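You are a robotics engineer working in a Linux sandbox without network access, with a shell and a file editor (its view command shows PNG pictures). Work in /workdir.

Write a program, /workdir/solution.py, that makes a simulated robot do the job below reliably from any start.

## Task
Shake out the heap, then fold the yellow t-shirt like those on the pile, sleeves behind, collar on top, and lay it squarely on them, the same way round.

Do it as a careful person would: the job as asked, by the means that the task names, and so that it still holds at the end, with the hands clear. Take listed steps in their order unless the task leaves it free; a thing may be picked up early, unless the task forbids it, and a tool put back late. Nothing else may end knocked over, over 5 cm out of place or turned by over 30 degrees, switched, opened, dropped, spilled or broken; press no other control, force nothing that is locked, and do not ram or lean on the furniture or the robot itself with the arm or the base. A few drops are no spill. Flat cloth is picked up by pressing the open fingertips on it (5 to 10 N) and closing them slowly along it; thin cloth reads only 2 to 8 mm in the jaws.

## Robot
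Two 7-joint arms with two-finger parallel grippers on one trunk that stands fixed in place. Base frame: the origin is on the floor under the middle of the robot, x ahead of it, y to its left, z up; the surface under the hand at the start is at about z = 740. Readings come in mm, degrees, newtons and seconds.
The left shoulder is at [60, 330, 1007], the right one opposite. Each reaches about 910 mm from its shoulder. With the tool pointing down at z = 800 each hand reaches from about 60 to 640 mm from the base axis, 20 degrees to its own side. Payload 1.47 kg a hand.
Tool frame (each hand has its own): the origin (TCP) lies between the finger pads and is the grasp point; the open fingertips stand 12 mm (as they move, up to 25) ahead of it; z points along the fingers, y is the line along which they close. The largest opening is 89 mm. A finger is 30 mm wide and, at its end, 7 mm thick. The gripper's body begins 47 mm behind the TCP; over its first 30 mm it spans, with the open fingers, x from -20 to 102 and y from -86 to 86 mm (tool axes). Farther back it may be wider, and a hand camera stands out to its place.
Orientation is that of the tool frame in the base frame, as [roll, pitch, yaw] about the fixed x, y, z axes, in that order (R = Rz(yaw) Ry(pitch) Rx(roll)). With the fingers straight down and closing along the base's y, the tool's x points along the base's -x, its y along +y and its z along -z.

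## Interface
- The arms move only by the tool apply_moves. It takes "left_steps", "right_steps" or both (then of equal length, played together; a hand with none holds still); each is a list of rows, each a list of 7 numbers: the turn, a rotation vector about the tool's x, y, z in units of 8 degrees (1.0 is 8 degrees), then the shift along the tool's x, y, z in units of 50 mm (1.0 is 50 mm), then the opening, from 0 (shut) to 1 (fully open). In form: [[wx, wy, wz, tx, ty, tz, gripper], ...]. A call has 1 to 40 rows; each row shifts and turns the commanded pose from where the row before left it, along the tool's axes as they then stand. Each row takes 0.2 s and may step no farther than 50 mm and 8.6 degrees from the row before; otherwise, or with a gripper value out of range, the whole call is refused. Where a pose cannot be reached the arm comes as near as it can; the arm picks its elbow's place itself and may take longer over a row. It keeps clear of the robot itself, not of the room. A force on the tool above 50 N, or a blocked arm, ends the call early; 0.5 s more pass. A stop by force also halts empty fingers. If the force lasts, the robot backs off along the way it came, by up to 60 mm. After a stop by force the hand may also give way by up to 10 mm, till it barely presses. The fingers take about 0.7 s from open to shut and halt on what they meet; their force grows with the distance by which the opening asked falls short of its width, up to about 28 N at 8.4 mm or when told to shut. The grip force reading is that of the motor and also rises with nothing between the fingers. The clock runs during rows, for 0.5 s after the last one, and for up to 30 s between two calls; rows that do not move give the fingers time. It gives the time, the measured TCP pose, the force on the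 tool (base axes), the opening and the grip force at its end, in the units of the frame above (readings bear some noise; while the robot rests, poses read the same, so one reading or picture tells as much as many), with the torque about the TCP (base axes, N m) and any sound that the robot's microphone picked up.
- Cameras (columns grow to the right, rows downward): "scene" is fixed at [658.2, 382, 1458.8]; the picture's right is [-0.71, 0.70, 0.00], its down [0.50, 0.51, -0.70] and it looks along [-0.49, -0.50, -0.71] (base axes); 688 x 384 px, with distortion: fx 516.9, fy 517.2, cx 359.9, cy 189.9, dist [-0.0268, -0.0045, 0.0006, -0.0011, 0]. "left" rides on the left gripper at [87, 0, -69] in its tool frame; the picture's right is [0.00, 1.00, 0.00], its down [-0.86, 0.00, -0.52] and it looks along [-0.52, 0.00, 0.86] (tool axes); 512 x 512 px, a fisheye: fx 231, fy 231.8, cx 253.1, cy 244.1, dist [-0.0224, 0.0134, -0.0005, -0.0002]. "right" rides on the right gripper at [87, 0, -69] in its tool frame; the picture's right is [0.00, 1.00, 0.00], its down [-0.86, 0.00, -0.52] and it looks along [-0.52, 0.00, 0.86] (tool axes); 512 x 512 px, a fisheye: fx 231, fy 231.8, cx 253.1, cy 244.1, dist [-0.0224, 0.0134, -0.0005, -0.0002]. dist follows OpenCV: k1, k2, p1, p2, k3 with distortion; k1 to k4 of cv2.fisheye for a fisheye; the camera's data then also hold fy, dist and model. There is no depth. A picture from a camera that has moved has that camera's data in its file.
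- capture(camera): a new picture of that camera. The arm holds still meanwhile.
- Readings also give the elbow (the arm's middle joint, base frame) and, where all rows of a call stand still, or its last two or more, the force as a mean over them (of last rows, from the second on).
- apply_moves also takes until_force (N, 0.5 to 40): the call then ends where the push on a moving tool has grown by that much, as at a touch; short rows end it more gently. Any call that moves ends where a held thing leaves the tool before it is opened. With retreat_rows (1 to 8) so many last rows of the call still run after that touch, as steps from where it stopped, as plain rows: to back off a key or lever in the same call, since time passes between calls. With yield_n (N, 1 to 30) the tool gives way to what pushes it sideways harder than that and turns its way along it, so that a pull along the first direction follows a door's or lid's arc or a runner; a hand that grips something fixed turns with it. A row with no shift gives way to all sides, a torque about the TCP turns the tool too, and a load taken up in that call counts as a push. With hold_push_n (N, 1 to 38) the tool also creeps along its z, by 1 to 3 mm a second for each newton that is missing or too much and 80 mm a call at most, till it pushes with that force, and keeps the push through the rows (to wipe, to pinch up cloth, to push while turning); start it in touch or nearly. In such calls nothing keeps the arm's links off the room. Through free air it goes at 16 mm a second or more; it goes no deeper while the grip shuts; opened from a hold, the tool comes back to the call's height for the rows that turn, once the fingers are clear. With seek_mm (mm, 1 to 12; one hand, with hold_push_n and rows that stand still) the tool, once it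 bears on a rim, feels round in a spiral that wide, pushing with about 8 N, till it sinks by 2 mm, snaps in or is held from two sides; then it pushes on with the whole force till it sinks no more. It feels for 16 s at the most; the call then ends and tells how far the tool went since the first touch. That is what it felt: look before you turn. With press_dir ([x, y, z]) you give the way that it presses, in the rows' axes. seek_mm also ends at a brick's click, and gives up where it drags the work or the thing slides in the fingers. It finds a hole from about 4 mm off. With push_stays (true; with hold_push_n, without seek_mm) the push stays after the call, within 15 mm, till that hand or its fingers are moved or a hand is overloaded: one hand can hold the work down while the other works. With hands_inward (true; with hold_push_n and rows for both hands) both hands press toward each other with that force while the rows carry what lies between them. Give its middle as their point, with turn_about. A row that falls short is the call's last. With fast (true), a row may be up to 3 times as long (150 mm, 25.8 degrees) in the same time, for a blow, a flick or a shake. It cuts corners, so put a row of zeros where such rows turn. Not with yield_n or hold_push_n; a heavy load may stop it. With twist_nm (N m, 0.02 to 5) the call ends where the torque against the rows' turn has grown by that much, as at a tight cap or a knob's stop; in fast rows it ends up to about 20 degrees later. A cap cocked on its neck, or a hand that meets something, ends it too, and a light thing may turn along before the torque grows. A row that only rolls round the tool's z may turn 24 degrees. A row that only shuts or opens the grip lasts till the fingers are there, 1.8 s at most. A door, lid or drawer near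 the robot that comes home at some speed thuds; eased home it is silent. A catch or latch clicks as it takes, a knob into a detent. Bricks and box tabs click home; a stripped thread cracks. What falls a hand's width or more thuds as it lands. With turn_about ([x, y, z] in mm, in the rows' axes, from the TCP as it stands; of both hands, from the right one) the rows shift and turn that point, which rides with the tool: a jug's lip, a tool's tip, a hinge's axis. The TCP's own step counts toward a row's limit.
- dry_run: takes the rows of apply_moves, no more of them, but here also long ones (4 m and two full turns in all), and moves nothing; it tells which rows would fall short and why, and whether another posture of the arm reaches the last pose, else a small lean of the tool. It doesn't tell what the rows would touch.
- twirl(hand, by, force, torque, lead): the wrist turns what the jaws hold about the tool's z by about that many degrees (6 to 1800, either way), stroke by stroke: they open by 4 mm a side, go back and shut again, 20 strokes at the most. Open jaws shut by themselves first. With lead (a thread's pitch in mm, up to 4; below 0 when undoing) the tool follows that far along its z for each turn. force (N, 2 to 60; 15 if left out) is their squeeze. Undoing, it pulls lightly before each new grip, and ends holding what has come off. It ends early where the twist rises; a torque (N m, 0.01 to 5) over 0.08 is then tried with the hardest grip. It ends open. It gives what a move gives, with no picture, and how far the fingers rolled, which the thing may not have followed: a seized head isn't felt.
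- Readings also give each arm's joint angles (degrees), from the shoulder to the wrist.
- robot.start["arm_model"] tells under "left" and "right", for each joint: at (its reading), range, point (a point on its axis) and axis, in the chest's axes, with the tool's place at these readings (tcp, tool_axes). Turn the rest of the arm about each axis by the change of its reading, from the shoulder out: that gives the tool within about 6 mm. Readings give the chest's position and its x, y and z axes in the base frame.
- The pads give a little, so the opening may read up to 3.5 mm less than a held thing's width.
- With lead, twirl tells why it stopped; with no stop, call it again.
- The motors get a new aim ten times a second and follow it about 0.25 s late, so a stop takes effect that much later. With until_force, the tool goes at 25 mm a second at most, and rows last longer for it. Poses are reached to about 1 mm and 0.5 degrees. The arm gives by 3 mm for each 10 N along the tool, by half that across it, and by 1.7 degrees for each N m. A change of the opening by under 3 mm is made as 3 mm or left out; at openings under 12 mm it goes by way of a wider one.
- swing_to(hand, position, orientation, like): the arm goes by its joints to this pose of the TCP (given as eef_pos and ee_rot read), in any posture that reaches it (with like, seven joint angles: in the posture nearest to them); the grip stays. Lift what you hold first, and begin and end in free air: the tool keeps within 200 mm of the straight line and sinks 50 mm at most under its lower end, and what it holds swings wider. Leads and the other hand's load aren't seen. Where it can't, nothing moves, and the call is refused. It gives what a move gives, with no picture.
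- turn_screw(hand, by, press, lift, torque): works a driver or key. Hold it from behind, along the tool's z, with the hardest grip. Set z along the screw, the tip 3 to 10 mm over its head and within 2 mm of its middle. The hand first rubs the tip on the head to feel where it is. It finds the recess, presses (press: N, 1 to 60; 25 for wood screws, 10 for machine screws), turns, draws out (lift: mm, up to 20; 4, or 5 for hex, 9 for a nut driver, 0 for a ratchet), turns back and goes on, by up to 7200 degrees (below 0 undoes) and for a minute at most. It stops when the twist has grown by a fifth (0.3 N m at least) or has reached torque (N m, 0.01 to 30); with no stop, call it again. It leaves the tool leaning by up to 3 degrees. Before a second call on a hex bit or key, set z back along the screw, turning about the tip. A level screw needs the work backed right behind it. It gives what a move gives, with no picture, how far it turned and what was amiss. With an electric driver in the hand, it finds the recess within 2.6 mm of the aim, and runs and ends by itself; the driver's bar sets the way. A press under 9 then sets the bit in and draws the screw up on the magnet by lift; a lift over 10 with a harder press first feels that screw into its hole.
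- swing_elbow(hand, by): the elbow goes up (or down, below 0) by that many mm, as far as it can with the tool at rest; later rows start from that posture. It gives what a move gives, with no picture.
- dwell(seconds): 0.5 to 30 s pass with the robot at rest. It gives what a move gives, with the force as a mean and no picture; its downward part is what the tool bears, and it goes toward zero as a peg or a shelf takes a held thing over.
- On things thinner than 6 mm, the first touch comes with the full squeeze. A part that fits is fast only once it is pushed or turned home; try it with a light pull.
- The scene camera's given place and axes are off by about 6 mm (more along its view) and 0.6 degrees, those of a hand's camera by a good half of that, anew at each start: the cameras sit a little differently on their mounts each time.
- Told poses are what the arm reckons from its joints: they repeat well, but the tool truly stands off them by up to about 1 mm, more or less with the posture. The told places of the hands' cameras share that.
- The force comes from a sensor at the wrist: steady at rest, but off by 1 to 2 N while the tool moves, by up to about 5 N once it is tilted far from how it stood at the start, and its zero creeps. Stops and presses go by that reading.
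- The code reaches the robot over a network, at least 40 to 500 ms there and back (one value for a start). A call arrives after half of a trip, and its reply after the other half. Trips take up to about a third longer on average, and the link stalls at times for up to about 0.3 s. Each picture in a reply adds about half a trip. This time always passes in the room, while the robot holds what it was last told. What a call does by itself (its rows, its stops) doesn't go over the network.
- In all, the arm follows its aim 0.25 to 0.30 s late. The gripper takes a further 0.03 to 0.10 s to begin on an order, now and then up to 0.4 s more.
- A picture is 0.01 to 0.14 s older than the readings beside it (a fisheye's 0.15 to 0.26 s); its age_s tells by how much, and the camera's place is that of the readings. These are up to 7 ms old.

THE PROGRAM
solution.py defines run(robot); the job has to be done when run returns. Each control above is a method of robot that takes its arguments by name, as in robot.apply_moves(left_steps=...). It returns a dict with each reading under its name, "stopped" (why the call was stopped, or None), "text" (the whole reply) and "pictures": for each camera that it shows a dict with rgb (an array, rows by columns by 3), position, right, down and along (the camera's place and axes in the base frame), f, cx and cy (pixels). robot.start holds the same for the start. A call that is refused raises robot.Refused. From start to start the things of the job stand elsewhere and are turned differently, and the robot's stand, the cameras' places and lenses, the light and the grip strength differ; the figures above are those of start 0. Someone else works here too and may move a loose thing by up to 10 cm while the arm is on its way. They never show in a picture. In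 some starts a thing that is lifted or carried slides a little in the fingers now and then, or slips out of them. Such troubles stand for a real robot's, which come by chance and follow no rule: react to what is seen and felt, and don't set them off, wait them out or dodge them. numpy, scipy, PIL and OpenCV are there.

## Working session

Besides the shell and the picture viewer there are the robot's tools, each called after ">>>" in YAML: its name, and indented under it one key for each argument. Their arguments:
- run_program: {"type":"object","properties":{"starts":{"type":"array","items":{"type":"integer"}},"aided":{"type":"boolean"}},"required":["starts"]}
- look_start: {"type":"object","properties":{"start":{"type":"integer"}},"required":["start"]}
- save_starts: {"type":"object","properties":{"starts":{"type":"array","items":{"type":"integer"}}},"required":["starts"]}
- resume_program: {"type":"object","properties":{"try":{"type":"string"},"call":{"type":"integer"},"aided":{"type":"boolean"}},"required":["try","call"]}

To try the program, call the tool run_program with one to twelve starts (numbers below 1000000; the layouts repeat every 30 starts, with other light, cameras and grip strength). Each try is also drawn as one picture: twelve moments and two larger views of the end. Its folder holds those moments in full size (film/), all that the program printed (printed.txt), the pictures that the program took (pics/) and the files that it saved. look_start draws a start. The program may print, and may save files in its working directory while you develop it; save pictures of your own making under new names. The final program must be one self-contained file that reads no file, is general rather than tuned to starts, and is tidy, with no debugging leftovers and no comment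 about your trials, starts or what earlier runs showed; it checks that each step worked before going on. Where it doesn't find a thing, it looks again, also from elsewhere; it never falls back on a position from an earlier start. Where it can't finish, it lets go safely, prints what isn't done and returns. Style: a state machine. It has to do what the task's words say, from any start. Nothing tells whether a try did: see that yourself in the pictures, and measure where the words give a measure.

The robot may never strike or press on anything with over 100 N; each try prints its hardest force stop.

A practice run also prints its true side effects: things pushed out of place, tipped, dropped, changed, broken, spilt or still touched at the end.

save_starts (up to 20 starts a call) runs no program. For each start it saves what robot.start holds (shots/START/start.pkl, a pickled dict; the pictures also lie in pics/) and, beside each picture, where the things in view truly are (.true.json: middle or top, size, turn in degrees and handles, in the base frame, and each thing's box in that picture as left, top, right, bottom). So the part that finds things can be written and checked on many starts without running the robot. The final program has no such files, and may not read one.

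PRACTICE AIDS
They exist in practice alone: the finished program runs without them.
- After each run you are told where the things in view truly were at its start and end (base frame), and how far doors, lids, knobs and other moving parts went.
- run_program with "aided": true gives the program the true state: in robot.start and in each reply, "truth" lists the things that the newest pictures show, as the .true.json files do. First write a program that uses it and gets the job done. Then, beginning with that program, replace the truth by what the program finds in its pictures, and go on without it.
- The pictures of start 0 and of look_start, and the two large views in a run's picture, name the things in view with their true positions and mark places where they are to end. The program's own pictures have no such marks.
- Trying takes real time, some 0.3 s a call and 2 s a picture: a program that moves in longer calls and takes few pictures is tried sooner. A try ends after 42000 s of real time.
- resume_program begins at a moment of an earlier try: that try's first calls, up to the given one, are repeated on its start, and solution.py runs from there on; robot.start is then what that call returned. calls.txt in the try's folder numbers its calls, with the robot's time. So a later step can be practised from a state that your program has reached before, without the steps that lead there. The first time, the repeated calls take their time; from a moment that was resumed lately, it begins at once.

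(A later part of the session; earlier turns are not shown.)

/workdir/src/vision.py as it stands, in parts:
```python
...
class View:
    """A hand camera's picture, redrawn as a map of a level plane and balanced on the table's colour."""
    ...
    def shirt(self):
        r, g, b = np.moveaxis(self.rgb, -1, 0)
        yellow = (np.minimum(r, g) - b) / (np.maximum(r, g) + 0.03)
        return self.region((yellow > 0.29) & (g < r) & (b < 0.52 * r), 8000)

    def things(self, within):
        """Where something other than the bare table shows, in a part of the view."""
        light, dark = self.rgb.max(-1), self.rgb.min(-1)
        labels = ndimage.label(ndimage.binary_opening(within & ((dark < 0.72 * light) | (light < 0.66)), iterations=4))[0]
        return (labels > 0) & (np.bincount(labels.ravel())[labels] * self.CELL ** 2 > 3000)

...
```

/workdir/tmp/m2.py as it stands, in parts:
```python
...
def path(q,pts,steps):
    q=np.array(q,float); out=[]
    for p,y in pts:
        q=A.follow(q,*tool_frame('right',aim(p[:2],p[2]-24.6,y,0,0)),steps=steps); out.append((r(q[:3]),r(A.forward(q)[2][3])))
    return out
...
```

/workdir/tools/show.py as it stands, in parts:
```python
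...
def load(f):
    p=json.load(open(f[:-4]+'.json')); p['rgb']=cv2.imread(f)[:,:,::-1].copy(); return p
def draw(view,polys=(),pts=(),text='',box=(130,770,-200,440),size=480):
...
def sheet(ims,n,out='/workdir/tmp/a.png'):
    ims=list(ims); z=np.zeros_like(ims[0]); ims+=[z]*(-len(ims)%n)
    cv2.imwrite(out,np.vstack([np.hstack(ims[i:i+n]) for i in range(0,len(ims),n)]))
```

```bash
cd /workdir && cat src/job.py
```

```text
from contextlib import suppress
import numpy as np
from vision import *
from motion import *

MOST_MISHAPS = 10
LAST_ATTEMPT = 600        # s on the robot's clock after which no step is begun afresh
LAST_REFOLD = 380         # s after which there is no time to shake the shirt out again for a better fold
TOLERANCE = 25            # by how much the folded shirt's size and edges may differ from the pile's
HEM_X = 233               # where the hem is laid, ahead of the robot
HEM_OPENING = 0.42        # wide enough for the outer finger to come down beside the hem
TAUT = 3                  # by how much the hands part to hold an edge straight
CREASE_EXTRAS = (-5, 4)   # first crease beyond half the pile's width, at the shoulder and at the hem
STRIP_EXTRAS = (-12, 1)   # second crease from the first, beyond the pile's width
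FOLD_EXTRA = 15           # half fold from the collar, beyond the pile's length
STACK_OPENING = 0.8       # opening that gathers all layers of the strip
STACK_INSET = 18          # grips from the strip's edges
STACK_SLACK = 36          # by how much the hands come closer while the strip hangs
STACK_GOAL = (17, 2)      # where the grips end, ahead and left of the middle of the pile's near edge


def yaw_for(hand, closing, preferred):
    """The yaw nearest the preferred one that the wrist can reach, at which the fingers close along a line."""
    yaw = preferred + (heading(closing) - preferred) % 180 - 90
    return yaw - np.sign(yaw) * 180 * (abs(yaw) > 280) + YAWS[hand] * (yaw * YAWS[hand] < 0)


def in_reach(hand, point):
    return 175 < np.linalg.norm(point - SHOULDERS[hand][:2]) < 730 and point[0] > 195


def paired(points, leftward=90):
    """Shares two points out among the hands."""
    return dict(zip(HANDS, sorted(points, key=lambda point: -point @ toward(leftward))))


def abreast(centre, z, ahead, span):
    """Poses for both hands side by side, their fingers closing along a line.

    The right one leans away from the wall and the left one away from the right one's camera."""
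    leftward = left_of(ahead)
    spots = {hand: centre + side * span / 2 * leftward for hand, side in zip(HANDS, (1, -1))}
    right = max(0, (WALL + 85 - spots['right'][1]) / 4.5)
    left = max(0, (175 - span + 1.9 * right) / 2.55)
    return {hand: aim(spots[hand], z, yaw + heading(ahead), -lean * leftward)
            for hand, yaw, lean in zip(HANDS, (270, -90), (left, right))}


class Job:
    """The state machine. Each state is a method that returns the next state, or None at the end."""

    def __init__(self, robot):
        self.hands = Hands(robot)
        self.shirt = self.layout = self.pile = self.clearance = None
        self.things = np.zeros(View.SHAPE, bool)
        self.done = []
        self.mishaps = self.mishaps_in_a_row = 0
        self.lays = 0  # times spread since it was shaken out; the second time smooths it
        self.held_by_sleeves = False

    def run(self):
        state = self.start
        while state:
            try:
                following = state()
                self.done.append(state)
                if state not in (self.survey, self.recover):
                    self.mishaps_in_a_row = 0
            except (Mishap, self.hands.robot.Refused) as mishap:
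                print(f'{state.__name__}: {mishap}')
                self.mishaps += 1
                self.mishaps_in_a_row += 1
                following = self.recover if self.mishaps_in_a_row < 6 else self.give_up
            state = following

    # Looking

    def rising(self):
        """Legs that take the hands up off the table, a little toward their rests."""
        hands = self.hands
        up = {hand: aim(hands.xy(hand) + 0.12 * (RESTS[hand][:2] - hands.xy(hand)), max(hands.height(hand), TABLE + 130))
              for hand in HANDS}
        return [leg(**up, speed=300)] if min(map(hands.height, HANDS)) < TABLE + 129 else []

    def withdraw(self):
        """Takes the empty hands up and back to their rests."""
        hands, rising = self.hands, self.rising()
        home = leg(rest('left'), rest('right'), speed=600)
        if abs(hands.joints('right')[2]) < 60 and hands.is_safe(hands.plan([*rising, home]), (5, 15)):
            hands.move(*rising, home)
        else:
            aside = np.clip(hands.xy('right')[1] + 290, RESTS['left'][1], ASIDE['left'])
            hands.move(*rising, leg(left=rest('left', aside)))
        for hand in ('right', 'left'):
            hands.settle(hand)

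    def picture_over(self, y):
        """The right hand's picture from above a line ahead of the robot.

        Things that are measured this way share the camera's error, so that it cancels between them."""
        self.hands.move(leg(rest('left', max(RESTS['left'][1], y + 290)), rest('right', y), speed=600))
        return self.hands.picture('right')

    def look(self):
        """Finds the shirt, and notes where other things stand."""
        self.withdraw()
        for hand in HANDS:
            view = View(self.hands.picture(hand))
            self.shirt = view.shirt()
            if self.shirt:
                open_to_view = view.seen & (self.shirt.distance.values > 14)
                self.things = np.where(open_to_view, view.things(open_to_view), self.things)
                self.clearance = Field(self.things | self.pile.covers(view.xy, 8), view.ORIGIN, view.CELL)
                return self.shirt
        raise Mishap('the shirt is not in sight')

    def find_pile(self):
        """Measures the pile, from above where it was last seen or else from other places."""
        for y in [*([self.pile.centre[1]] if self.pile else []), RESTS['right'][1], -380, 0]:
            top = View(self.picture_over(y), PILE_TOP - 12).green(20000)
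            pile = top and Stack(top)
            if pile and 190 < pile.length < 250 and 155 < pile.width < 210 and pile.fill > 0.85:
                self.pile = pile
                return
        raise Mishap('the top of the pile is not in sight')

    def lane(self):
        """The line, ahead of the robot, along which the shirt is laid."""
        pile_edge = max(self.pile.world(end * 115, 110)[1] for end in (1, -1))
        return np.clip(pile_edge + 235, 75, 100)

    def is_late(self):
        return self.hands.reading['clock'] > LAST_REFOLD

    def is_untouched(self):
        return self.shake_out not in self.done and self.draw_out not in self.done

    def is_tangled(self):
        """Whether a shake has just failed to open the shirt, or it has come to lie too bunched up for two hands."""
        if self.done[-1] == self.shake_out and (self.held_by_sleeves or not self.layout.sleeve_tips()):
            return True
        return not self.is_untouched() and np.linalg.norm(np.subtract(*self.shirt.ends())) < 330

    def covers_pile(self, shirt):
        """Whether more than a tip of the shirt lies over the pile."""
        return self.pile.covers(shirt.points).sum() * View.CELL ** 2 > 6000

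    # Handling

    def grips(self, choices, opening=PINCH_OPENING, slide=0):
        """The first set of grips that is within reach and leaves the hands clear of other things and of each other."""
        hands = self.hands
        stages = [(TABLE + 75, -slide, opening), (TABLE, -slide, opening), (TABLE, 40 * opening, 0)]
        for grips in choices:
            fingers = [grip.xy - (45 * opening + 7 + slide) * grip.inward + side * left_of(grip.inward)
                       for grip in grips.values() for side in (-15, 0, 15)]
            if (self.clearance(fingers).min() > 8 and all(in_reach(hand, grip.xy) for hand, grip in grips.items())
                    and hands.is_safe(hands.plan([leg(**hands.over(grips, *stage)) for stage in stages]), (5, -5))):
                return grips
        raise Mishap('there is no room for the fingers')

    def let_go(self, away=(0, 0), opening=0.22):
        """Opens the fingers a little and slides them off the cloth."""
        hands = self.hands
        hands.move(leg(aim(grip=opening), aim(grip=opening)),
                   leg(**{hand: aim(hands.xy(hand) + away, hands.height(hand) + 14) for hand in HANDS}, speed=70))

    def shake(self, depth):
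        """Legs that shake what the hands hold, twice."""
        hands = self.hands
        return 2 * [leg(**{hand: aim(z=hands.height(hand) - down) for hand in hands.holding}, speed=720)
                    for down in (depth, depth, 0, 0)]

    def stretch(self, longest):
        """Parts the hands till the cloth between them is taut. Gives the span for a slight pull."""
        hands = self.hands
        more = max(longest - hands.span(), 10) / 2 * unit(hands.xy('left') - hands.xy('right'))
        hands.move(leg(aim(hands.xy('left') + more), aim(hands.xy('right') - more), 25), until_force=2.5)
        return hands.span() - 10

    def corner_grip(self, hand, tip, depth, turn=0):
        """A grip so deep in a corner of the shirt, from which the hand can turn by so much."""
        inward = self.shirt.inward(tip)
        return Grip(tip + depth * inward, yaw_for(hand, inward, YAWS[hand] - turn), inward)

    def hang_by_hem(self, direction):
        """Takes both corners of the hem. Gives a function for legs that hold it taut, along the given direction."""
        hands, shirt, hem = self.hands, self.shirt, self.layout.hem()
        down = left_of(unit(hem[0] - hem[1]))
        corners = paired(hem, 90 - 60 * down[1])
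        turn = wrapped(direction - heading(corners['left'] - corners['right']))
        centre = np.mean(hem, axis=0)
        choices = ({hand: Grip(shirt.rim(corner + inset * unit(centre - corner), down) - 9 * down,
                               yaw_for(hand, down, 0.9 * YAWS[hand] - turn / 2), -down)
                    for hand, corner in corners.items()} for inset in range(17, 70, 4))
        hands.pinch(self.grips(choices, HEM_OPENING), opening=HEM_OPENING)
        between = hands.xy('left') - hands.xy('right')
        middle, span = hands.xy('right') + between / 2, hands.span() + TAUT
        yaws = {hand: hands.yaw(hand) for hand in HANDS}

        def held(xy, lift, speed, share=1):
            half = span / 2 * toward(heading(between) + share * turn)
            return leg(**{hand: aim(xy + sign * half, TABLE + lift, yaws[hand] + share * turn, 0)
                          for hand, sign in zip(HANDS, (1, -1))}, speed=speed)

        top = np.array([440.0, 100.0])
        hands.move(held(middle - 40 * down, 130, 250, 0),
                   *[held(middle + share * (top - middle), 300 + 190 * share, 350, share)
                     for share in (0.25, 0.5, 0.75, 1)])
        return held

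    def tuck(self, crease, outward):
        """Lifts one side by its crease and lays it down again with the sleeve and the side trailing underneath.

        The crease is given by a point at the shoulder and one at the hem. Gives these as they then lie."""
        hands, shirt = self.hands, self.shirt
        down = unit(crease[1] - crease[0])
        spots = shirt.rim(crease[0], -down) + 21 * down, shirt.rim(crease[1], down) - 19 * down
        far, near = HANDS if outward[1] > 0 else HANDS[::-1]
        hands.pinch({hand: Grip(spot, yaw_for(hand, outward, YAWS[hand]), -outward)
                     for hand, spot in zip((far, near), spots)})
        starts = {far: hands.xy(far) - TAUT / 2 * down, near: hands.xy(near) + TAUT / 2 * down}
        highest = {far: 170, near: 120}

        def held(back, lift, speed, lean=35, rows=1):
            shares = {hand: min(highest[hand] / lift, 1) for hand in HANDS}
            return leg(**{hand: aim(starts[hand] - back * shares[hand] * outward, TABLE + lift * shares[hand],
                                    lean=-lean * outward) for hand in HANDS}, speed=speed, rows=rows)

        hands.move(held(25, 75, 200, lean=0), held(145, 170, 200), held(145, 170, 200, rows=2), held(105, 139, 140),
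                   held(51, 60, 140), held(-14, 10, 110))
        self.let_go(22 * outward)
        edge = self.look().straight_edge(spots[0] + 15 * down, spots[1] - 15 * down, outward)
        if edge is None:
            raise Mishap('a side does not lie folded behind')
        return edge + np.outer((-36, 34), down)

    def carry(self, middle, ahead, span, length):
        """Draws the hanging strip onto the pile, its ends first.

        While it hangs the hands come closer, which makes up for its sides springing open."""
        hands, pile = self.hands, self.pile
        turn = wrapped(heading(pile.ahead) - heading(ahead))
        hang, goal = length + 6 - 42 * STACK_OPENING, pile.world(STACK_GOAL[0] - pile.length / 2, STACK_GOAL[1])

        def held(centre, z, speed, share=1, slack=1):
            return leg(**abreast(centre, z, toward(heading(ahead) + share * turn), span + TAUT - slack * STACK_SLACK),
                       speed=speed)

        above = goal + (hang + 35) * pile.ahead
        hands.move(held(middle, TABLE + 70, 150, 0), held(middle, TABLE + hang + 20, 180, 0),
                   *[held(middle + share * (above - middle), PILE_TOP + hang + 25, 220, share)
                     for share in (0.25, 0.5, 0.75, 1)])
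        hands.move(held(above - 15 * pile.ahead, PILE_TOP + hang - 5, 110),
                   held(above - 75 * pile.ahead, PILE_TOP + hang - 55, 140),
                   held(goal + 65 * pile.ahead, PILE_TOP + 65, 140, slack=0.2), held(goal, PILE_TOP + 12, 90, slack=0))
        self.let_go(-12 * pile.ahead, 0.3)

    def fault(self):
        """What is wrong with how the shirt lies on the pile, if anything."""
        pile = self.pile
        view = View(self.picture_over(pile.centre[1]), PILE_TOP + 30)
        shirt = view.shirt()
        if not shirt or not self.covers_pile(shirt) or view.green(5000):
            return 'the shirt does not cover the pile'
        if not shirt.shows_print():
            return 'the front of the shirt is not on top'
        edge = pile.local(shirt.edge)
        beyond = np.array([edge.max(0), -edge.min(0)]) - (pile.length / 2 + 6, pile.width / 2 + 4)
        if np.abs(beyond).max() > TOLERANCE:
            return 'the edges of the shirt are off those of the pile'
        if np.abs(beyond.sum(axis=0)).max() > TOLERANCE:
            return 'the shirt is not folded to the size of the pile'
        return None

    # States

    def start(self):
        for hand in ('right', 'left'):
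            self.hands.settle(hand)
        self.find_pile()
        return self.survey

    def survey(self):
        """Looks at the shirt and picks the step that suits how it lies."""
        if self.mishaps > MOST_MISHAPS or self.hands.reading['clock'] > LAST_ATTEMPT:
            return self.give_up
        shirt = self.look()
        layout = self.layout = Layout.by_hem(shirt, toward(-90)) if self.done[-1] == self.turn_round else Layout.fit(shirt)
        if self.mishaps_in_a_row > 1 or self.covers_pile(shirt):
            return self.fetch
        if self.shake_out not in self.done or not layout.hem():
            return self.dangle if self.is_tangled() else self.shake_out
        if self.true_up not in self.done:
            return self.true_up
        if layout.down[0] > -0.9:
            return self.spread
        if not layout.shows_front():
            return self.turn_round
        if self.lays < 2:
            return self.spread
        return self.fold_sides if layout.is_full_length() or self.is_late() else self.shake_out

    def shake_out(self):
        """Takes the shirt by its sleeves or else by its farthest ends, shakes it and draws it onto the table."""
        hands, middle, sleeves = self.hands, self.lane(), self.layout.sleeve_tips()
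        corners = sleeves or self.shirt.ends()
        self.held_by_sleeves, self.lays = bool(sleeves), 0
        shallowest, opening = (13, PINCH_OPENING) if sleeves or self.is_untouched() else (24, 0.55)

        def choices():
            for depth in range(shallowest, 80, 3):
                for leftward in (90, 60, 120):
                    tips = paired(corners, leftward)
                    turn = wrapped(90 - heading(tips['left'] - tips['right']))
                    yield {hand: self.corner_grip(hand, tip, depth, turn) for hand, tip in tips.items()}

        def held(x, z, span, speed):
            return leg(aim((x, middle + span / 2), z, 180, 0), aim((x, middle - span / 2), z, -180, 0), speed)

        hands.pinch(self.grips(choices(), opening, slide=12), opening=opening, slide=12)
        hands.move(leg(aim(z=885), aim(z=885), 300), held(480, 1135, max(hands.span(), 180), 350))
        hands.move(held(480, 1135, self.stretch(330), 100), *self.shake(70))
        span = self.stretch(490)
        hands.move(held(480, 1135, span, 100), *self.shake(85), held(600, 1075, span, 250), held(580, 1015, span, 200),
                   held(335, 812, span, 225), held(280, 800, span - 70, 200) if span > 400 else held(255, 755, span, 200))
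        self.let_go()
        return self.survey

    def spread(self):
        """Hangs the shirt from its hem, shakes it and draws it onto the table with the collar away from the robot."""
        held = self.hang_by_hem(90)
        self.lays += 1
        end, hang = np.array([HEM_X + 30, self.lane()]), HEM[1] - 22
        self.hands.move(*self.shake(70), held(end + (hang + 50, 0), hang + 40, 250), held(end + (hang + 25, 0), hang, 130),
                        held(end + (70, 0), 65, 210), held(end, 12, 120))
        self.let_go((-30, 0))
        return self.survey

    def turn_round(self):
        """Lays the shirt down crosswise. Spread from there, by the other hands, it comes to lie with its front up."""
        held = self.hang_by_hem(0)
        end = self.lane() - 138
        self.hands.move(held((420, 130), 430, 250), held((415, 120), 230, 250), held((410, end + 55), 70, 210),
                        held((410, end), 14, 140))
        self.let_go((0, -30))
        return self.survey

    def true_up(self):
        """Finds by how much each hand's camera misplaces the flat shirt. Turned half round, a camera errs the other way."""
        hands, first = self.hands, self.shirt
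        hands.move(leg(left=aim(hands.xy('left') + (150, 0), yaw=0)))
        turned = View(hands.picture('left')).shirt()
        second = View(self.picture_over(first.centre[1])).shirt()
        if all(shirt and abs(shirt.area / first.area - 1) < 0.06 and np.linalg.norm(shirt.centre - first.centre) < 24
               for shirt in (turned, second)):
            for hand, shirt in zip(HANDS, (first, second)):
                hands.camera_errors[hand][:2] = shirt.centre - (first.centre + turned.centre) / 2
        return self.survey

    def fold_sides(self):
        """Folds both sides and their sleeves behind, so that a strip as wide as the pile is left."""
        collar, hem = self.layout.collar(), np.mean(self.layout.hem(), axis=0)
        leftward = left_of(unit(collar - hem))
        middle = np.array([collar + 20 * unit(hem - collar), hem])
        crease = self.tuck(middle + np.outer(self.pile.width / 2 + np.array(CREASE_EXTRAS), leftward), leftward)
        self.tuck(crease - np.outer(self.pile.width + np.array(STRIP_EXTRAS), leftward), -leftward)
        return self.stack

    def stack(self):
        """Lifts the strip by its middle, so that it folds in half, and lays it on the pile with the collar on top."""
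        self.find_pile()
        shirt = View(self.picture_over(self.shirt.centre[1]), TABLE + 6).shirt()
        strip = shirt and Stack(shirt, -self.layout.down)
        if not strip or strip.length < 375 or abs(strip.width - self.pile.width) > 35 or strip.fill < 0.8:
            raise Mishap('the shirt does not lie as an even strip')
        length, leftward = self.pile.length + FOLD_EXTRA, left_of(strip.ahead)
        fold = strip.local(shirt.edge)[:, 0].max() - length
        edges = [shirt.rim(strip.world(fold, side * strip.width / 2), side * leftward) for side in (1, -1)]
        middle, span = np.mean(edges, axis=0), np.linalg.norm(edges[0] - edges[1]) - 2 * STACK_INSET
        drift = 13 * strip.ahead
        self.hands.pinch({hand: Grip(pose[:2] - drift / 2, pose[3], drift / (40 * STACK_OPENING), pose[4:6])
                          for hand, pose in abreast(middle, TABLE, strip.ahead, span).items()},
                         TABLE + 4, STACK_OPENING, closing=10)
        self.carry(middle + drift / 2, strip.ahead, span, length)
        return self.inspect

    def inspect(self):
        """Ends the job if the shirt lies well on the pile, and begins it anew if not."""
        self.withdraw()
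        fault = self.fault()
        if fault and not self.is_late():
            print(f'inspect: {fault}')
            return self.survey
        print(f'Not done: {fault}.' if fault else 'The shirt lies folded on the pile.')
        return None

    def fetch(self):
        """Takes the shirt with one hand, from wherever it lies."""
        shirt = self.shirt
        spots = shirt.points[::7]
        merit = np.minimum(-shirt.distance(spots), self.clearance(spots) - 20)
        if self.covers_pile(shirt):
            shirt = View(self.picture_over(self.pile.centre[1]), PILE_TOP + 12).shirt() or shirt
            spots = shirt.points[::7]
            merit = -shirt.distance(spots) - np.linalg.norm(spots - self.pile.centre, axis=1) / 3
        for spot in spots[np.argsort(-merit)]:
            hand, other = HANDS if spot[1] > 0 else HANDS[::-1]
            if in_reach(hand, spot):
                self.hands.move(leg(**{other: rest(other, ASIDE[other])}))
                self.hands.pinch({hand: Grip(spot, YAWS[hand])}, PILE_TOP, 0.5, pressing=18)
                return self.draw_out
        raise Mishap('the shirt is out of reach')

    def dangle(self):
        """Takes the corner that hung lowest with one hand. A shirt that hangs from one corner untwists."""
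        tip = self.shirt.sharpest_corner(self.shirt.farthest((1, 0)), 40)
        hand, other = HANDS if tip[1] > 0 else HANDS[::-1]
        self.hands.move(leg(**{other: rest(other, ASIDE[other])}))
        choices = ({hand: self.corner_grip(hand, tip, depth)} for depth in range(13, 80, 3))
        self.hands.pinch(self.grips(choices, slide=12), slide=12)
        return self.draw_out

    def draw_out(self):
        """Lifts the shirt by the one hand that holds it and draws it out on the free table."""
        hands, lane = self.hands, self.lane()
        hand, other = HANDS if 'left' in hands.holding else HANDS[::-1]
        hands.move(leg(**{hand: aim(z=max(hands.height(hand), TABLE + 330)), other: rest(other, ASIDE[other])}, speed=300),
                   leg(**{hand: aim((520, lane), TABLE + 510, YAWS[hand], 0)}, speed=300))
        hands.move(*self.shake(70), *[leg(**{hand: aim((x, lane), TABLE + lift)}, speed=250)
                                      for x, lift in ((680, 510), (240, 25))])
        self.let_go()
        self.lays = 0
        return self.survey

    def recover(self):
        """Gives up all grips but one, and parts the hands."""
        hands = self.hands
        for hand in HANDS:
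            hands.resync(hand)
        keeper = min(hands.holding, key=lambda hand: abs(hands.xy(hand)[1] - 85), default=None)
        hands.move(leg(**{hand: aim() if hand == keeper else aim(grip=PINCH_OPENING) for hand in HANDS}, rows=2),
                   *self.rising())
        hands.move(leg(left=aim(hands.xy('left') + (0, np.clip(300 - hands.xy('left')[1], 0, 150))), speed=300))
        if keeper:
            return self.draw_out
        return self.survey if self.pile else self.start

    def give_up(self):
        """Lets go, gets the hands clear as far as they can move, and tells what is left to do."""
        hands = self.hands
        down = [leg(**{hand: aim(z=PILE_TOP + 60) for hand in hands.holding}, speed=150)]
        for step in (lambda: hands.holding and hands.move(*down), self.let_go, self.withdraw):
            with suppress(Mishap, hands.robot.Refused):
                step()
        print('Not done: the shirt does not lie folded on the pile.')


def run(robot):
    Job(robot).run()
```

```bash
cd /workdir && cat tmp/t7.py; echo ------; cat tmp/m11.py; echo ------; cat tmp/u1.py; echo -----; cat tmp/m9.py
```

```text
import sys; sys.path.insert(0,'/workdir/tools')
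from pics import *
from multiprocessing import Pool
def one(f):
    v=View(load(f)); R=v.shirt(); op=v.seen&(R.distance.values>14); T=v.things(op)
    free=(v.xy[...,0]>200)&(v.xy[...,0]<545)&(v.xy[...,1]>-90)&(v.xy[...,1]<340)
    return f,int((T&free).sum()*4),R.ends().round().tolist()
F=[f for b in ('018','019','020','021') for f in sorted(glob.glob(f'/workdir/runs/{b}_start*/pics/*_left.png')) if '/000_' not in f and abs(json.load(open(f[:-3]+'json'))['position'][0]-476)<8]
with Pool(2) as p: O=p.map(one,F)
print(len(O)); bad=[o for o in O if o[1]>150]
for o in bad: print(o)
ims=[]
for f,_,e in bad[:12]:
    v=View(load(f)); R=v.shirt(); T=v.things(v.seen&(R.distance.values>14))
    ims.append(np.ascontiguousarray(draw(v,[],[(p,(255,0,0)) for p in v.xy[T][::25]],text=f[14:-9],box=(150,730,-180,400),size=400)))
sheet(ims+[ims[0]*0]*(-len(ims)%4),4,'/workdir/tmp/v.png')
------
"""one state on real pictures"""
import sys,io,contextlib,re,glob; sys.path.insert(0,'tools'); sys.path.insert(0,'.')
from mock import *
class M(Mock):
    def capture(s,camera):
        d=super().capture(camera)
        if camera=='left': d['pictures'][camera]=load(s.file)
        return d
class J(DevJob):
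    def recover(s): raise Stop()
    def survey(s):
        if s.done[-1]!=s.start and s.done[-1].__name__!='survey' and len(s.done)>2: raise Stop()
        Job.survey(s); s.done+=[s.shake_out]; return getattr(s,OPT['state'])
    def grips(s,choices,*a,**k):
        choices=list(choices); g=super().grips(choices,*a,**k); log('CHOICE',[c is g for c in choices].index(True),[r(x.xy)+[r(x.yaw)] for x in g.values()]); return g
state=sys.argv[1]
for f in sys.argv[2:]:
    n=int(re.search(r'start(\d+)',f)[1]); m=M(n%30); m.file=f
    with contextlib.redirect_stdout(io.StringIO()) as o: go(m,J,snap=0,state=state)
    t=o.getvalue(); ms=np.array([eval(x) for x in re.findall(r' m(\[.*?\])',t)])
    print(f[5:],t.splitlines()[-1][:60],ms.min(0),*re.findall(r'CHOICE.*',t),*re.findall(r'IK.*',t)[:1],flush=True)
------
"""end states of unaided runs: python u1.py BATCH truthfile; truthfile lines: start gx gy gyaw neckx necky"""
import sys; sys.path.insert(0,'/workdir/tools')
from pics import *
b=sys.argv[1]; ims=[]; S=330
for l in open(sys.argv[2]):
    n,gx,gy,yaw,nx,ny=map(int,l.split()); run=f'/workdir/runs/{b}_start{n}'
    F=[x for x in sorted(glob.glob(run+'/pics/*.png')) if '/000_' not in x]; P=[load(f) for f in F]; cam=[f[:-4].split('_')[-1] for f in F]
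    k=[i for i,p in enumerate(P) if cam[i]=='left' and p['right'][1]*P[1]['right'][1]<0][0]
    c=[View(P[i]).shirt().centre for i in (k-1,k,k+1)]; E=c[2]-(c[0]+c[1])/2
    L=lambda p:dict(p,position=np.array(p['position'])-np.r_[E,0])
    sh=View(L(P[-2]),TABLE+6); K=Stack(sh.shirt(),np.array([1,0]))
    v=View(L(P[-1]),PILE_TOP+25); y=v.shirt(); a=toward(yaw+90); A=np.array([a,left_of(a)]); g=np.array([gx,gy]); e=(y.edge-g)@A.T
    lo,hi=e.min(0),e.max(0); fill=y.area/np.prod(hi-lo+2); Q=Stack(y,a)
    print(n,'strip',round(K.width),'| along %d..%d side %d..%d'%(lo[0],hi[0],lo[1],hi[1]),'size',(hi-lo).round(),'beyond',np.r_[-lo-(114.5,94.5),hi-(114.5,94.5)].round().astype(int),'fill %.2f'%fill,'turn %.0f'%wrapped(heading(Q.ahead)-yaw-90),'neck',(((nx,ny)-g)@A.T).round())
    ims.append(np.ascontiguousarray(draw(sh,[],[],text=str(n),box=(200,700,-150,350),size=S)))
    ims.append(np.ascontiguousarray(draw(v,[(g+np.array([(1,1),(1,-1),(-1,-1),(-1,1)])*(114.5,94.5)@A,(255,0,0))],[((nx,ny),(0,0,255))],text=str(n),box=(gx-160,gx+160,gy-160,gy+160),size=S)))
sheet([cv2.resize(k,(S,S)) for k in ims],6,'/workdir/tmp/v.png')
-----
"""the built file on the mock"""
import sys,io,contextlib; sys.path.insert(0,'/workdir/tools'); sys.path.insert(0,'/workdir')
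import mock, solution as S
from mock import *
real=S.View.__init__; mock.real=real; S.View.__init__=mock.init
S.Layout.shows_front=lambda s: bool(s.region.view.front); S.Region.shows_print=lambda s: True
short=dict(shake_out='so',spread='spr',turn_round='tr',fold_sides='fs',stack='sta',draw_out='do',inspect='ins')
for n in eval(sys.argv[1]):
    M=Mock(n,n in (0,2,4,9,10,13,14,15,16,17,21,26,28,29)); J=S.Job(M)
    class P:
        states=property(lambda s:[short.get(d.__name__,'') for d in J.done])
    M.job=P(); J.run(); print(n,round(M.t),[d.__name__ for d in J.done if d.__name__!='survey'])
```

```bash
cd /workdir && cat > tmp/t8.py <<'E'
import sys; sys.path.insert(0,'/workdir/tools')
from pics import *
from multiprocessing import Pool
def things(v,within,th):
    light, dark = v.rgb.max(-1), v.rgb.min(-1)
    labels = ndimage.label(ndimage.binary_opening(within & ((dark < 0.72 * light) | (light < th)), iterations=4))[0]
    return (labels > 0) & (np.bincount(labels.ravel())[labels] * v.CELL ** 2 > 3000)
TH=(0.66,0.6,0.55,0.5,0.45)
def one(f):
    v=View(load(f)); R=v.shirt(); op=v.seen&(R.distance.values>14)
    free=(v.xy[...,0]>200)&(v.xy[...,0]<545)&(v.xy[...,1]>-90)&(v.xy[...,1]<340)
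    near=(v.xy[...,0]>200)&(v.xy[...,0]<720)&(v.xy[...,1]>-200)&(v.xy[...,1]<400)
    Ts=[things(v,op,t) for t in TH]
    return f,[int((T&free).sum()*4) for T in Ts],[int((T&near&~free).sum()*4) for T in Ts]
F=[f for b in ('018','019','020','021') for f in sorted(glob.glob(f'/workdir/runs/{b}_start*/pics/*_left.png')) if '/000_' not in f and abs(json.load(open(f[:-3]+'json'))['position'][0]-476)<8]
with Pool(2) as p: O=p.map(one,F)
for o in O:
    if o[1][0]>150: print(o)
seen=set()
for o in O:
    k=o[0].split('/')[3]
    if k not in seen: seen.add(k); print(k,o[2])
E
python tmp/t8.py
```

```text
('/workdir/runs/018_start64/pics/007_left.png', [1652, 144, 0, 0, 0], [48892, 42636, 28736, 27416, 26724])
('/workdir/runs/019_start107/pics/007_left.png', [1792, 0, 0, 0, 0], [42676, 30604, 14168, 13708, 13672])
('/workdir/runs/019_start107/pics/177_left.png', [180, 0, 0, 0, 0], [39488, 20364, 14136, 13864, 13836])
018_start60 [34164, 32092, 15064, 14700, 14580]
018_start62 [34308, 32748, 26508, 14648, 14324]
018_start64 [48892, 42636, 28736, 27416, 26724]
018_start69 [44956, 34884, 22912, 22108, 21588]
018_start70 [32824, 27392, 14928, 14800, 14800]
018_start73 [47908, 35396, 26672, 25596, 25048]
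018_start77 [35912, 29932, 20748, 16340, 16280]
018_start81 [31300, 25064, 13832, 13460, 13340]
018_start83 [49936, 40172, 28924, 27752, 26992]
018_start84 [34524, 31324, 22092, 14944, 14896]
018_start86 [37680, 32652, 21952, 16760, 16416]
018_start87 [49412, 45472, 33164, 29348, 29016]
019_start100 [31456, 26312, 13304, 13152, 13152]
019_start101 [35712, 28164, 14580, 13912, 13620]
019_start102 [46844, 40460, 26352, 25244, 24560]
019_start103 [44316, 36248, 24180, 23184, 22720]
019_start104 [34168, 29528, 14476, 14048, 13864]
019_start105 [33300, 28496, 14688, 14572, 14572]
019_start106 [31820, 28472, 17252, 13440, 13408]
019_start107 [42676, 30604, 14168, 13708, 13672]
019_start108 [32696, 30416, 22872, 14128, 14092]
019_start109 [31916, 23492, 13996, 13840, 13828]
019_start110 [36880, 27448, 16524, 15780, 15488]
019_start111 [35176, 30944, 16012, 15724, 15632]
020_start112 [30764, 26344, 13112, 12916, 12840]
020_start113 [49312, 40140, 28612, 27640, 26960]
020_start114 [32964, 28968, 17660, 14104, 14032]
020_start115 [34368, 23004, 14996, 14452, 14272]
020_start116 [36200, 31692, 20100, 16600, 16452]
020_start117 [52220, 35872, 30060, 28996, 28272]
020_start118 [42484, 29280, 22560, 21712, 21168]
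020_start119 [30464, 25800, 15404, 11044, 11032]
020_start120 [34152, 31772, 19644, 14880, 14596]
020_start121 [36868, 23536, 13848, 13648, 13648]
020_start122 [34752, 30776, 15316, 15036, 15036]
020_start123 [49564, 46064, 35768, 27756, 27348]
021_start101 [35936, 27296, 14384, 13612, 13320]
021_start105 [33548, 28748, 14848, 14648, 14644]
021_start106 [31844, 28724, 17092, 13400, 13400]
021_start112 [30644, 25772, 13112, 12920, 12880]
021_start113 [49252, 40232, 28668, 27536, 26928]
021_start115 [34456, 23052, 15016, 14616, 14392]
021_start117 [52328, 38620, 29916, 28888, 28200]
021_start118 [42856, 29336, 22600, 21740, 21176]
021_start121 [36868, 23640, 13800, 13608, 13588]
021_start122 [34620, 30884, 15280, 15072, 15068]
021_start123 [49292, 45928, 35832, 27580, 27172]
021_start70 [32820, 27364, 14916, 14700, 14700]
```

```bash
cd /workdir && cat > tmp/t9.py <<'E'
import sys; sys.path.insert(0,'/workdir/tools')
from pics import *
def things(v,within,th):
    light, dark = v.rgb.max(-1), v.rgb.min(-1)
    labels = ndimage.label(ndimage.binary_opening(within & ((dark < 0.72 * light) | (light < th)), iterations=4))[0]
    return (labels > 0) & (np.bincount(labels.ravel())[labels] * v.CELL ** 2 > 3000)
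ims=[]
for n in ('019_start107','018_start64','020_start112','020_start119','020_start123','019_start108'):
    f=f'/workdir/runs/{n}/pics/007_left.png'
    if not os.path.exists(f): f=[x for x in sorted(glob.glob(f'/workdir/runs/{n}/pics/*_left.png')) if '/000_' not in x][0]
    v=View(load(f)); R=v.shirt()
    for th in (0.66,0.52):
        T=things(v,v.seen&(R.distance.values>14),th)
        ims.append(cv2.resize(np.ascontiguousarray(draw(v,[],[(p,(255,0,0)) for p in v.xy[T][::70]],text=f'{n} {th}',box=(110,810,-400,500),size=480)),(480,380)))
sheet(ims,4,'/workdir/tmp/v.png')
E
sed -i '2a import os' tmp/t9.py; python tmp/t9.py
```

```text
(no output)
```

View /workdir/tmp/v.png

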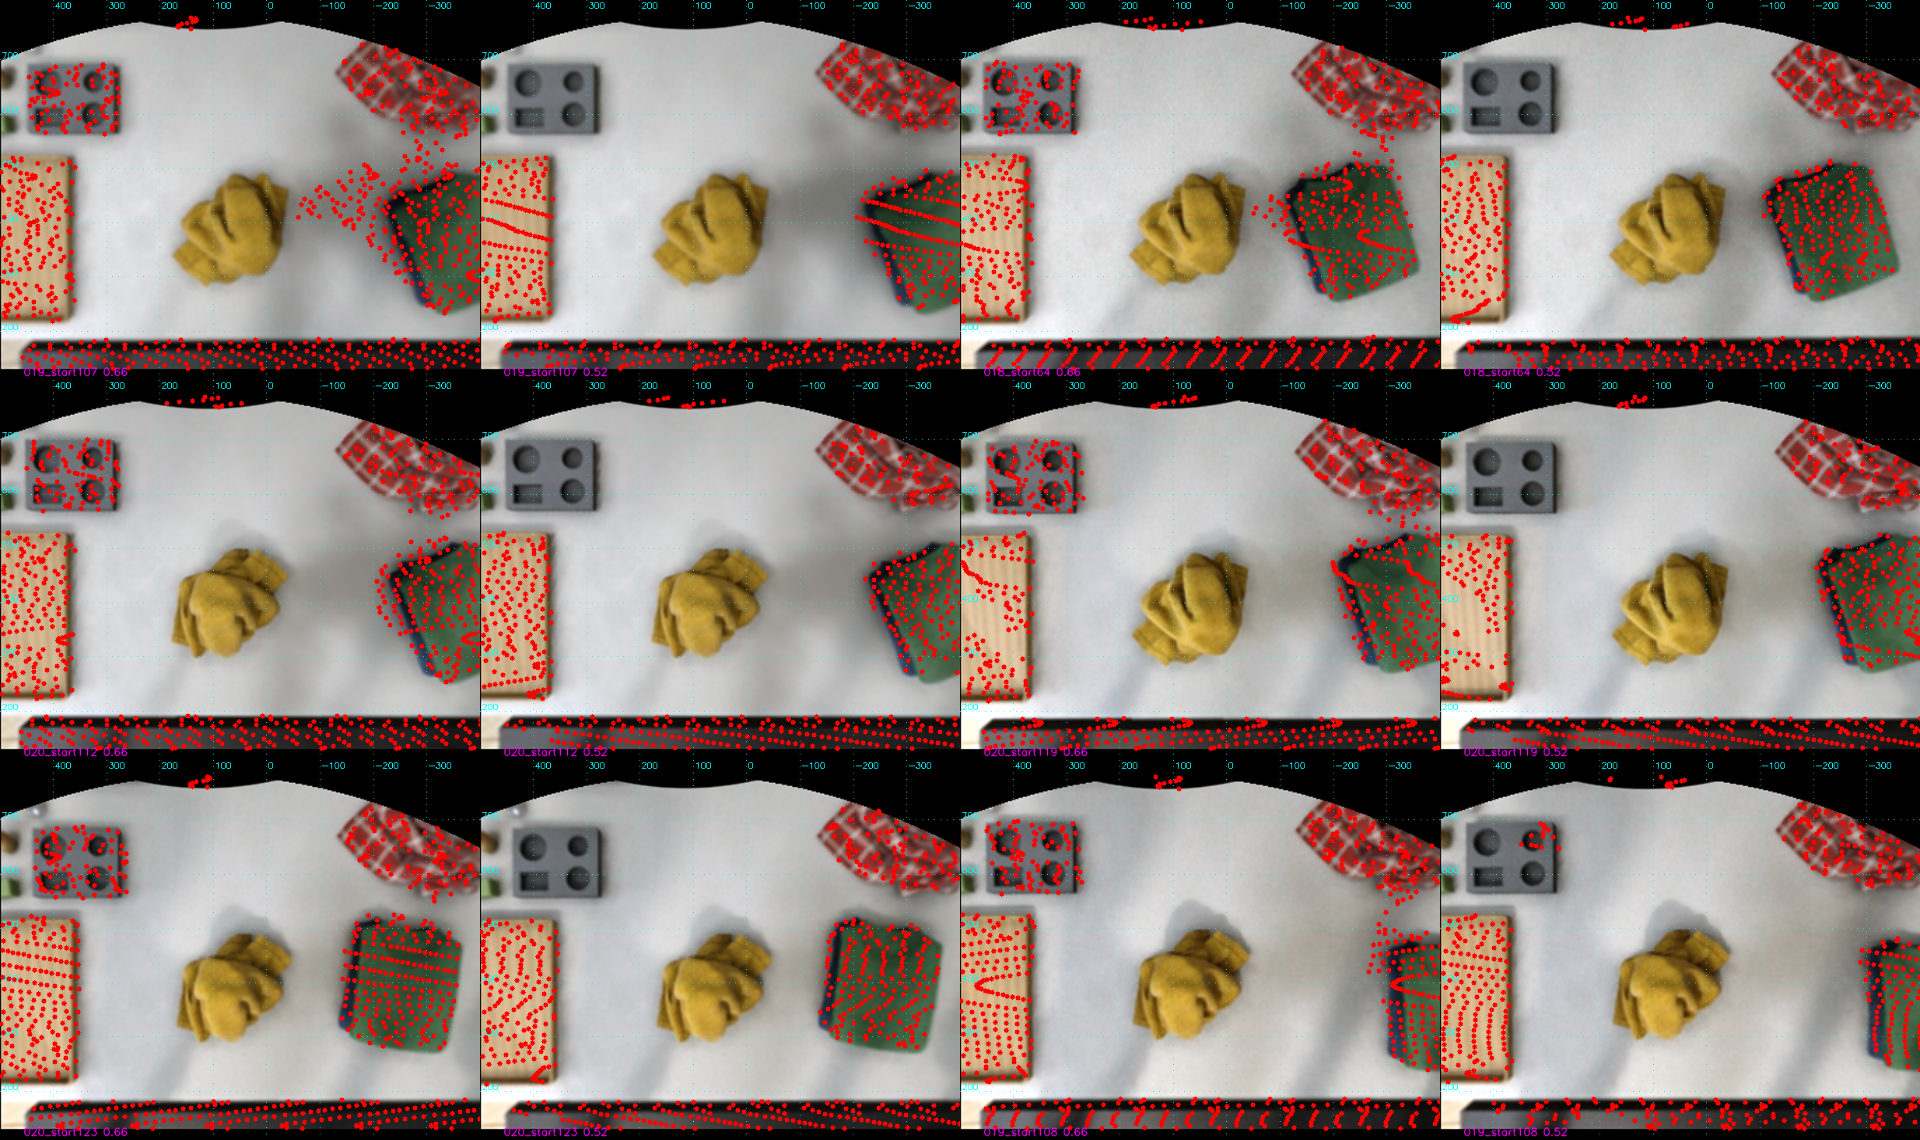

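```bash
cd /workdir && python - <<'E'
s=open('src/vision.py').read()
old='''        """Where something other than the bare table shows, in a part of the view."""
        light, dark = self.rgb.max(-1), self.rgb.min(-1)
        labels = ndimage.label(ndimage.binary_opening(within & ((dark < 0.72 * light) | (light < 0.66)), iterations=4))[0]
'''
new='''        """Where something other than the bare table and its soft shadows shows, in a part of the view."""
        light = self.rgb.max(-1)
        coloured = self.rgb.min(-1) < 0.72 * light
        dark = light < 0.72 * np.clip(ndimage.grey_closing(light, 80), 0.7, 1)
        labels = ndimage.label(ndimage.binary_opening(within & (coloured | dark), iterations=4))[0]
'''
assert old in s
open('src/vision.py','w').write(s.replace(old,new))
E
cat > tmp/t9.py <<'E'
import sys,os; sys.path.insert(0,'/workdir/tools')
from pics import *
from multiprocessing import Pool
def one(f):
    v=View(load(f)); R=v.shirt(); op=v.seen&(R.distance.values>14); T=v.things(op)
    free=(v.xy[...,0]>200)&(v.xy[...,0]<545)&(v.xy[...,1]>-90)&(v.xy[...,1]<340)
    cad=(v.xy[...,0]>570)&(v.xy[...,0]<690)&(v.xy[...,1]>285)&(v.xy[...,1]<425)
    return f,int((T&free).sum()*4),round((T&cad).sum()/max((op&cad).sum(),1),2)
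F=[f for b in ('018','019','020','021') for f in sorted(glob.glob(f'/workdir/runs/{b}_start*/pics/*_left.png')) if '/000_' not in f and abs(json.load(open(f[:-3]+'json'))['position'][0]-476)<8]
with Pool(2) as p: O=p.map(one,F)
print(len(O),[o for o in O if o[1]>50]); O.sort(key=lambda o:o[2]); print(O[:8]); print(np.percentile([o[2] for o in O],[1,5,25,50]))
ims=[]
for f in [f'/workdir/runs/{n}/pics/007_left.png' for n in ('019_start107','018_start64','020_start112','020_start119')]+[o[0] for o in O[:8]]:
    v=View(load(f)); R=v.shirt()
    T=v.things(v.seen&(R.distance.values>14))
    ims.append(cv2.resize(np.ascontiguousarray(draw(v,[],[(p,(255,0,0)) for p in v.xy[T][::71]],text=f[14:-9],box=(110,810,-400,500),size=480)),(480,380)))
sheet(ims,4,'/workdir/tmp/v.png')
E
python tmp/t9.py
```

```text
473 [('/workdir/runs/018_start64/pics/007_left.png', 184, np.float64(1.0))]
[('/workdir/runs/020_start117/pics/033_left.png', 0, np.float64(0.0)), ('/workdir/runs/020_start117/pics/042_left.png', 0, np.float64(0.0)), ('/workdir/runs/020_start117/pics/051_left.png', 0, np.float64(0.0)), ('/workdir/runs/021_start117/pics/051_left.png', 0, np.float64(0.0)), ('/workdir/runs/021_start117/pics/042_left.png', 0, np.float64(0.2)), ('/workdir/runs/019_start103/pics/095_left.png', 0, np.float64(0.83)), ('/workdir/runs/020_start121/pics/043_left.png', 0, np.float64(0.89)), ('/workdir/runs/020_start121/pics/052_left.png', 0, np.float64(0.9))]
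[0.6536 0.98   1.     1.    ]
```

View /workdir/tmp/v.png

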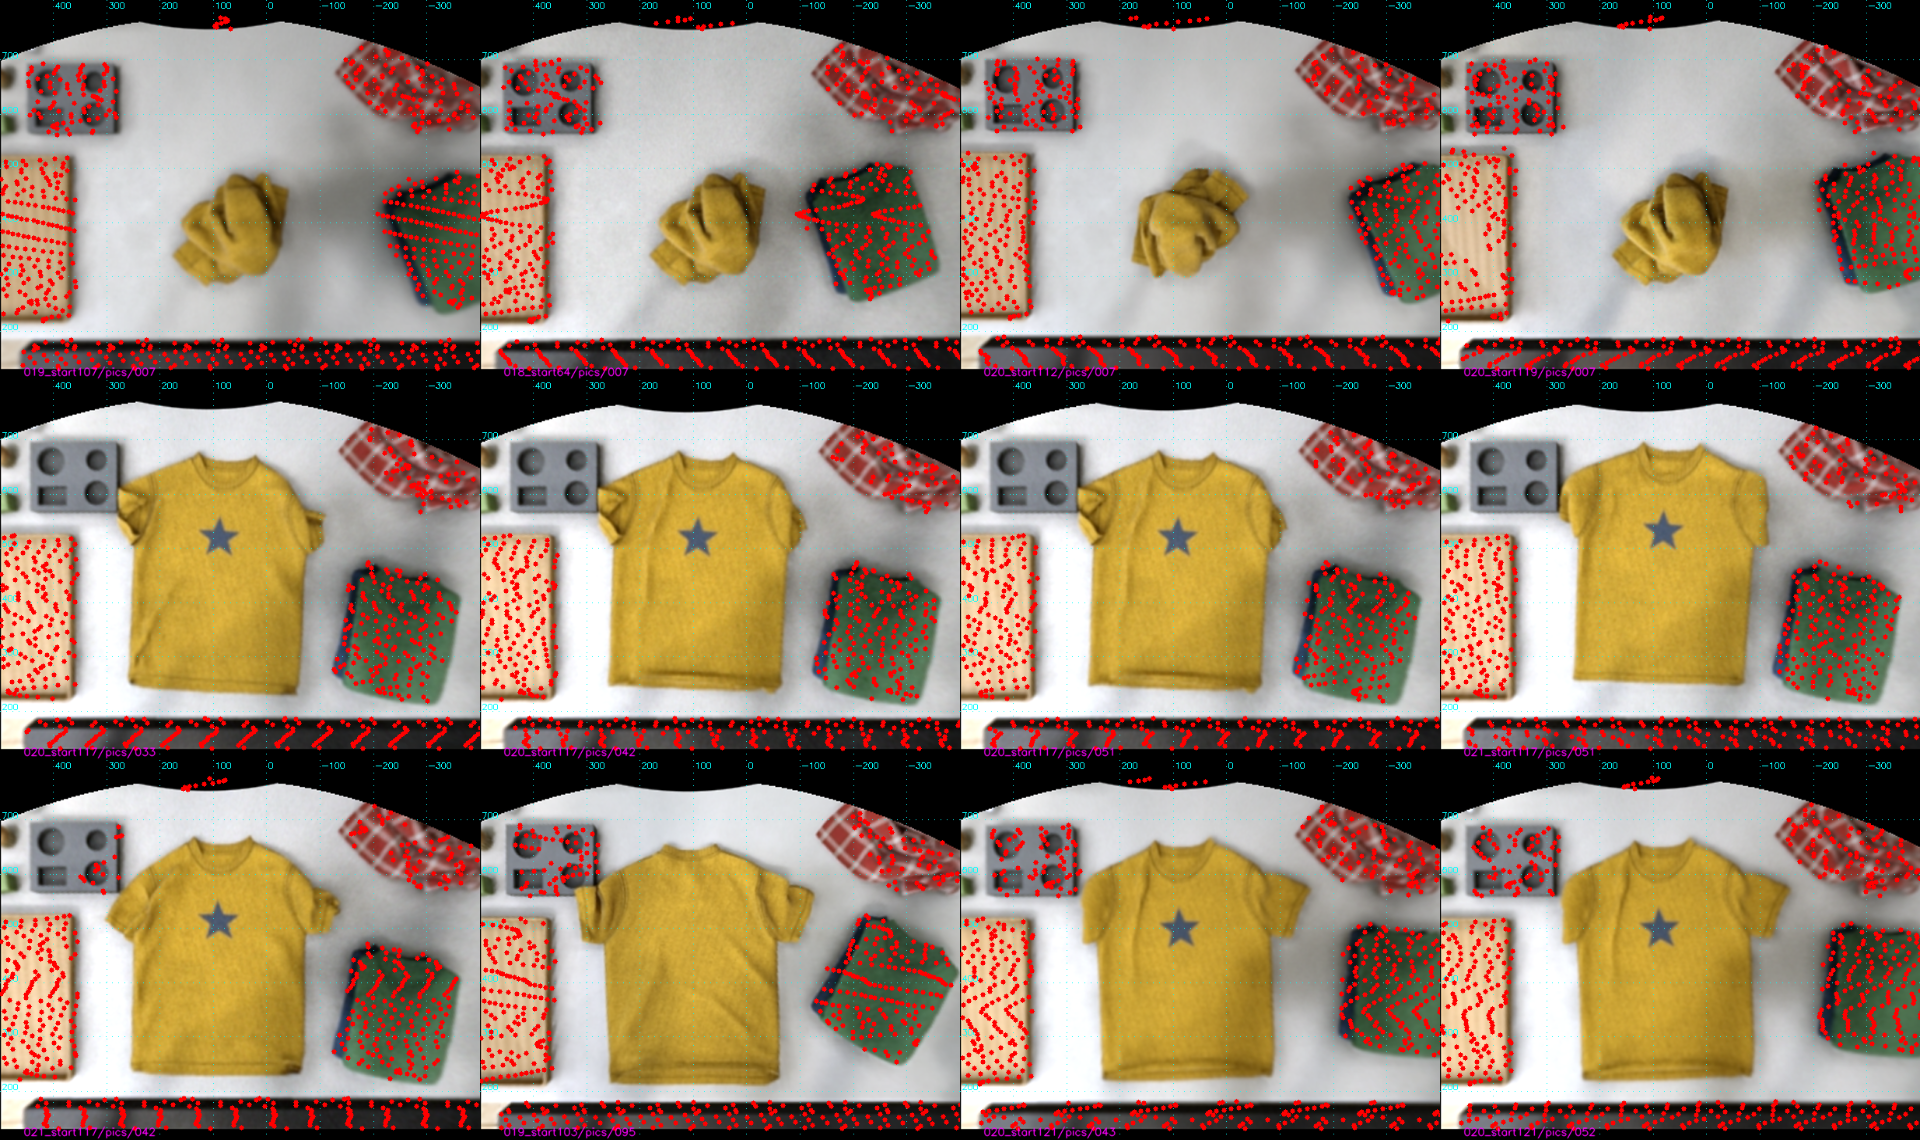

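```bash
cd /workdir && sed -i 's/np.clip(ndimage.grey_closing(light, 80), 0.7, 1)/np.maximum(ndimage.grey_closing(light, 80), 0.7)/' src/vision.py && python tmp/t9.py && python tmp/m11.py shake_out runs/019_start107/pics/007_left.png runs/018_start64/pics/007_left.png
```

```text
473 [('/workdir/runs/018_start64/pics/007_left.png', 184, np.float64(1.0))]
[('/workdir/runs/021_start112/pics/148_left.png', 0, np.float64(0.99)), ('/workdir/runs/018_start60/pics/007_left.png', 0, np.float64(1.0)), ('/workdir/runs/018_start60/pics/021_left.png', 0, np.float64(1.0)), ('/workdir/runs/018_start60/pics/033_left.png', 0, np.float64(1.0)), ('/workdir/runs/018_start60/pics/044_left.png', 0, np.float64(1.0)), ('/workdir/runs/018_start60/pics/058_left.png', 0, np.float64(1.0)), ('/workdir/runs/018_start60/pics/072_left.png', 0, np.float64(1.0)), ('/workdir/runs/018_start60/pics/082_left.png', 0, np.float64(1.0))]
[1. 1. 1. 1.]
019_start107/pics/007_left.png beg so TIME [36 88] CHOICE 0 [[337, 146, 188], [446, -17, -152]]
018_start64/pics/007_left.png beg so TIME [38 94] CHOICE 0 [[339, 153, 183], [447, -10, -151]]
```

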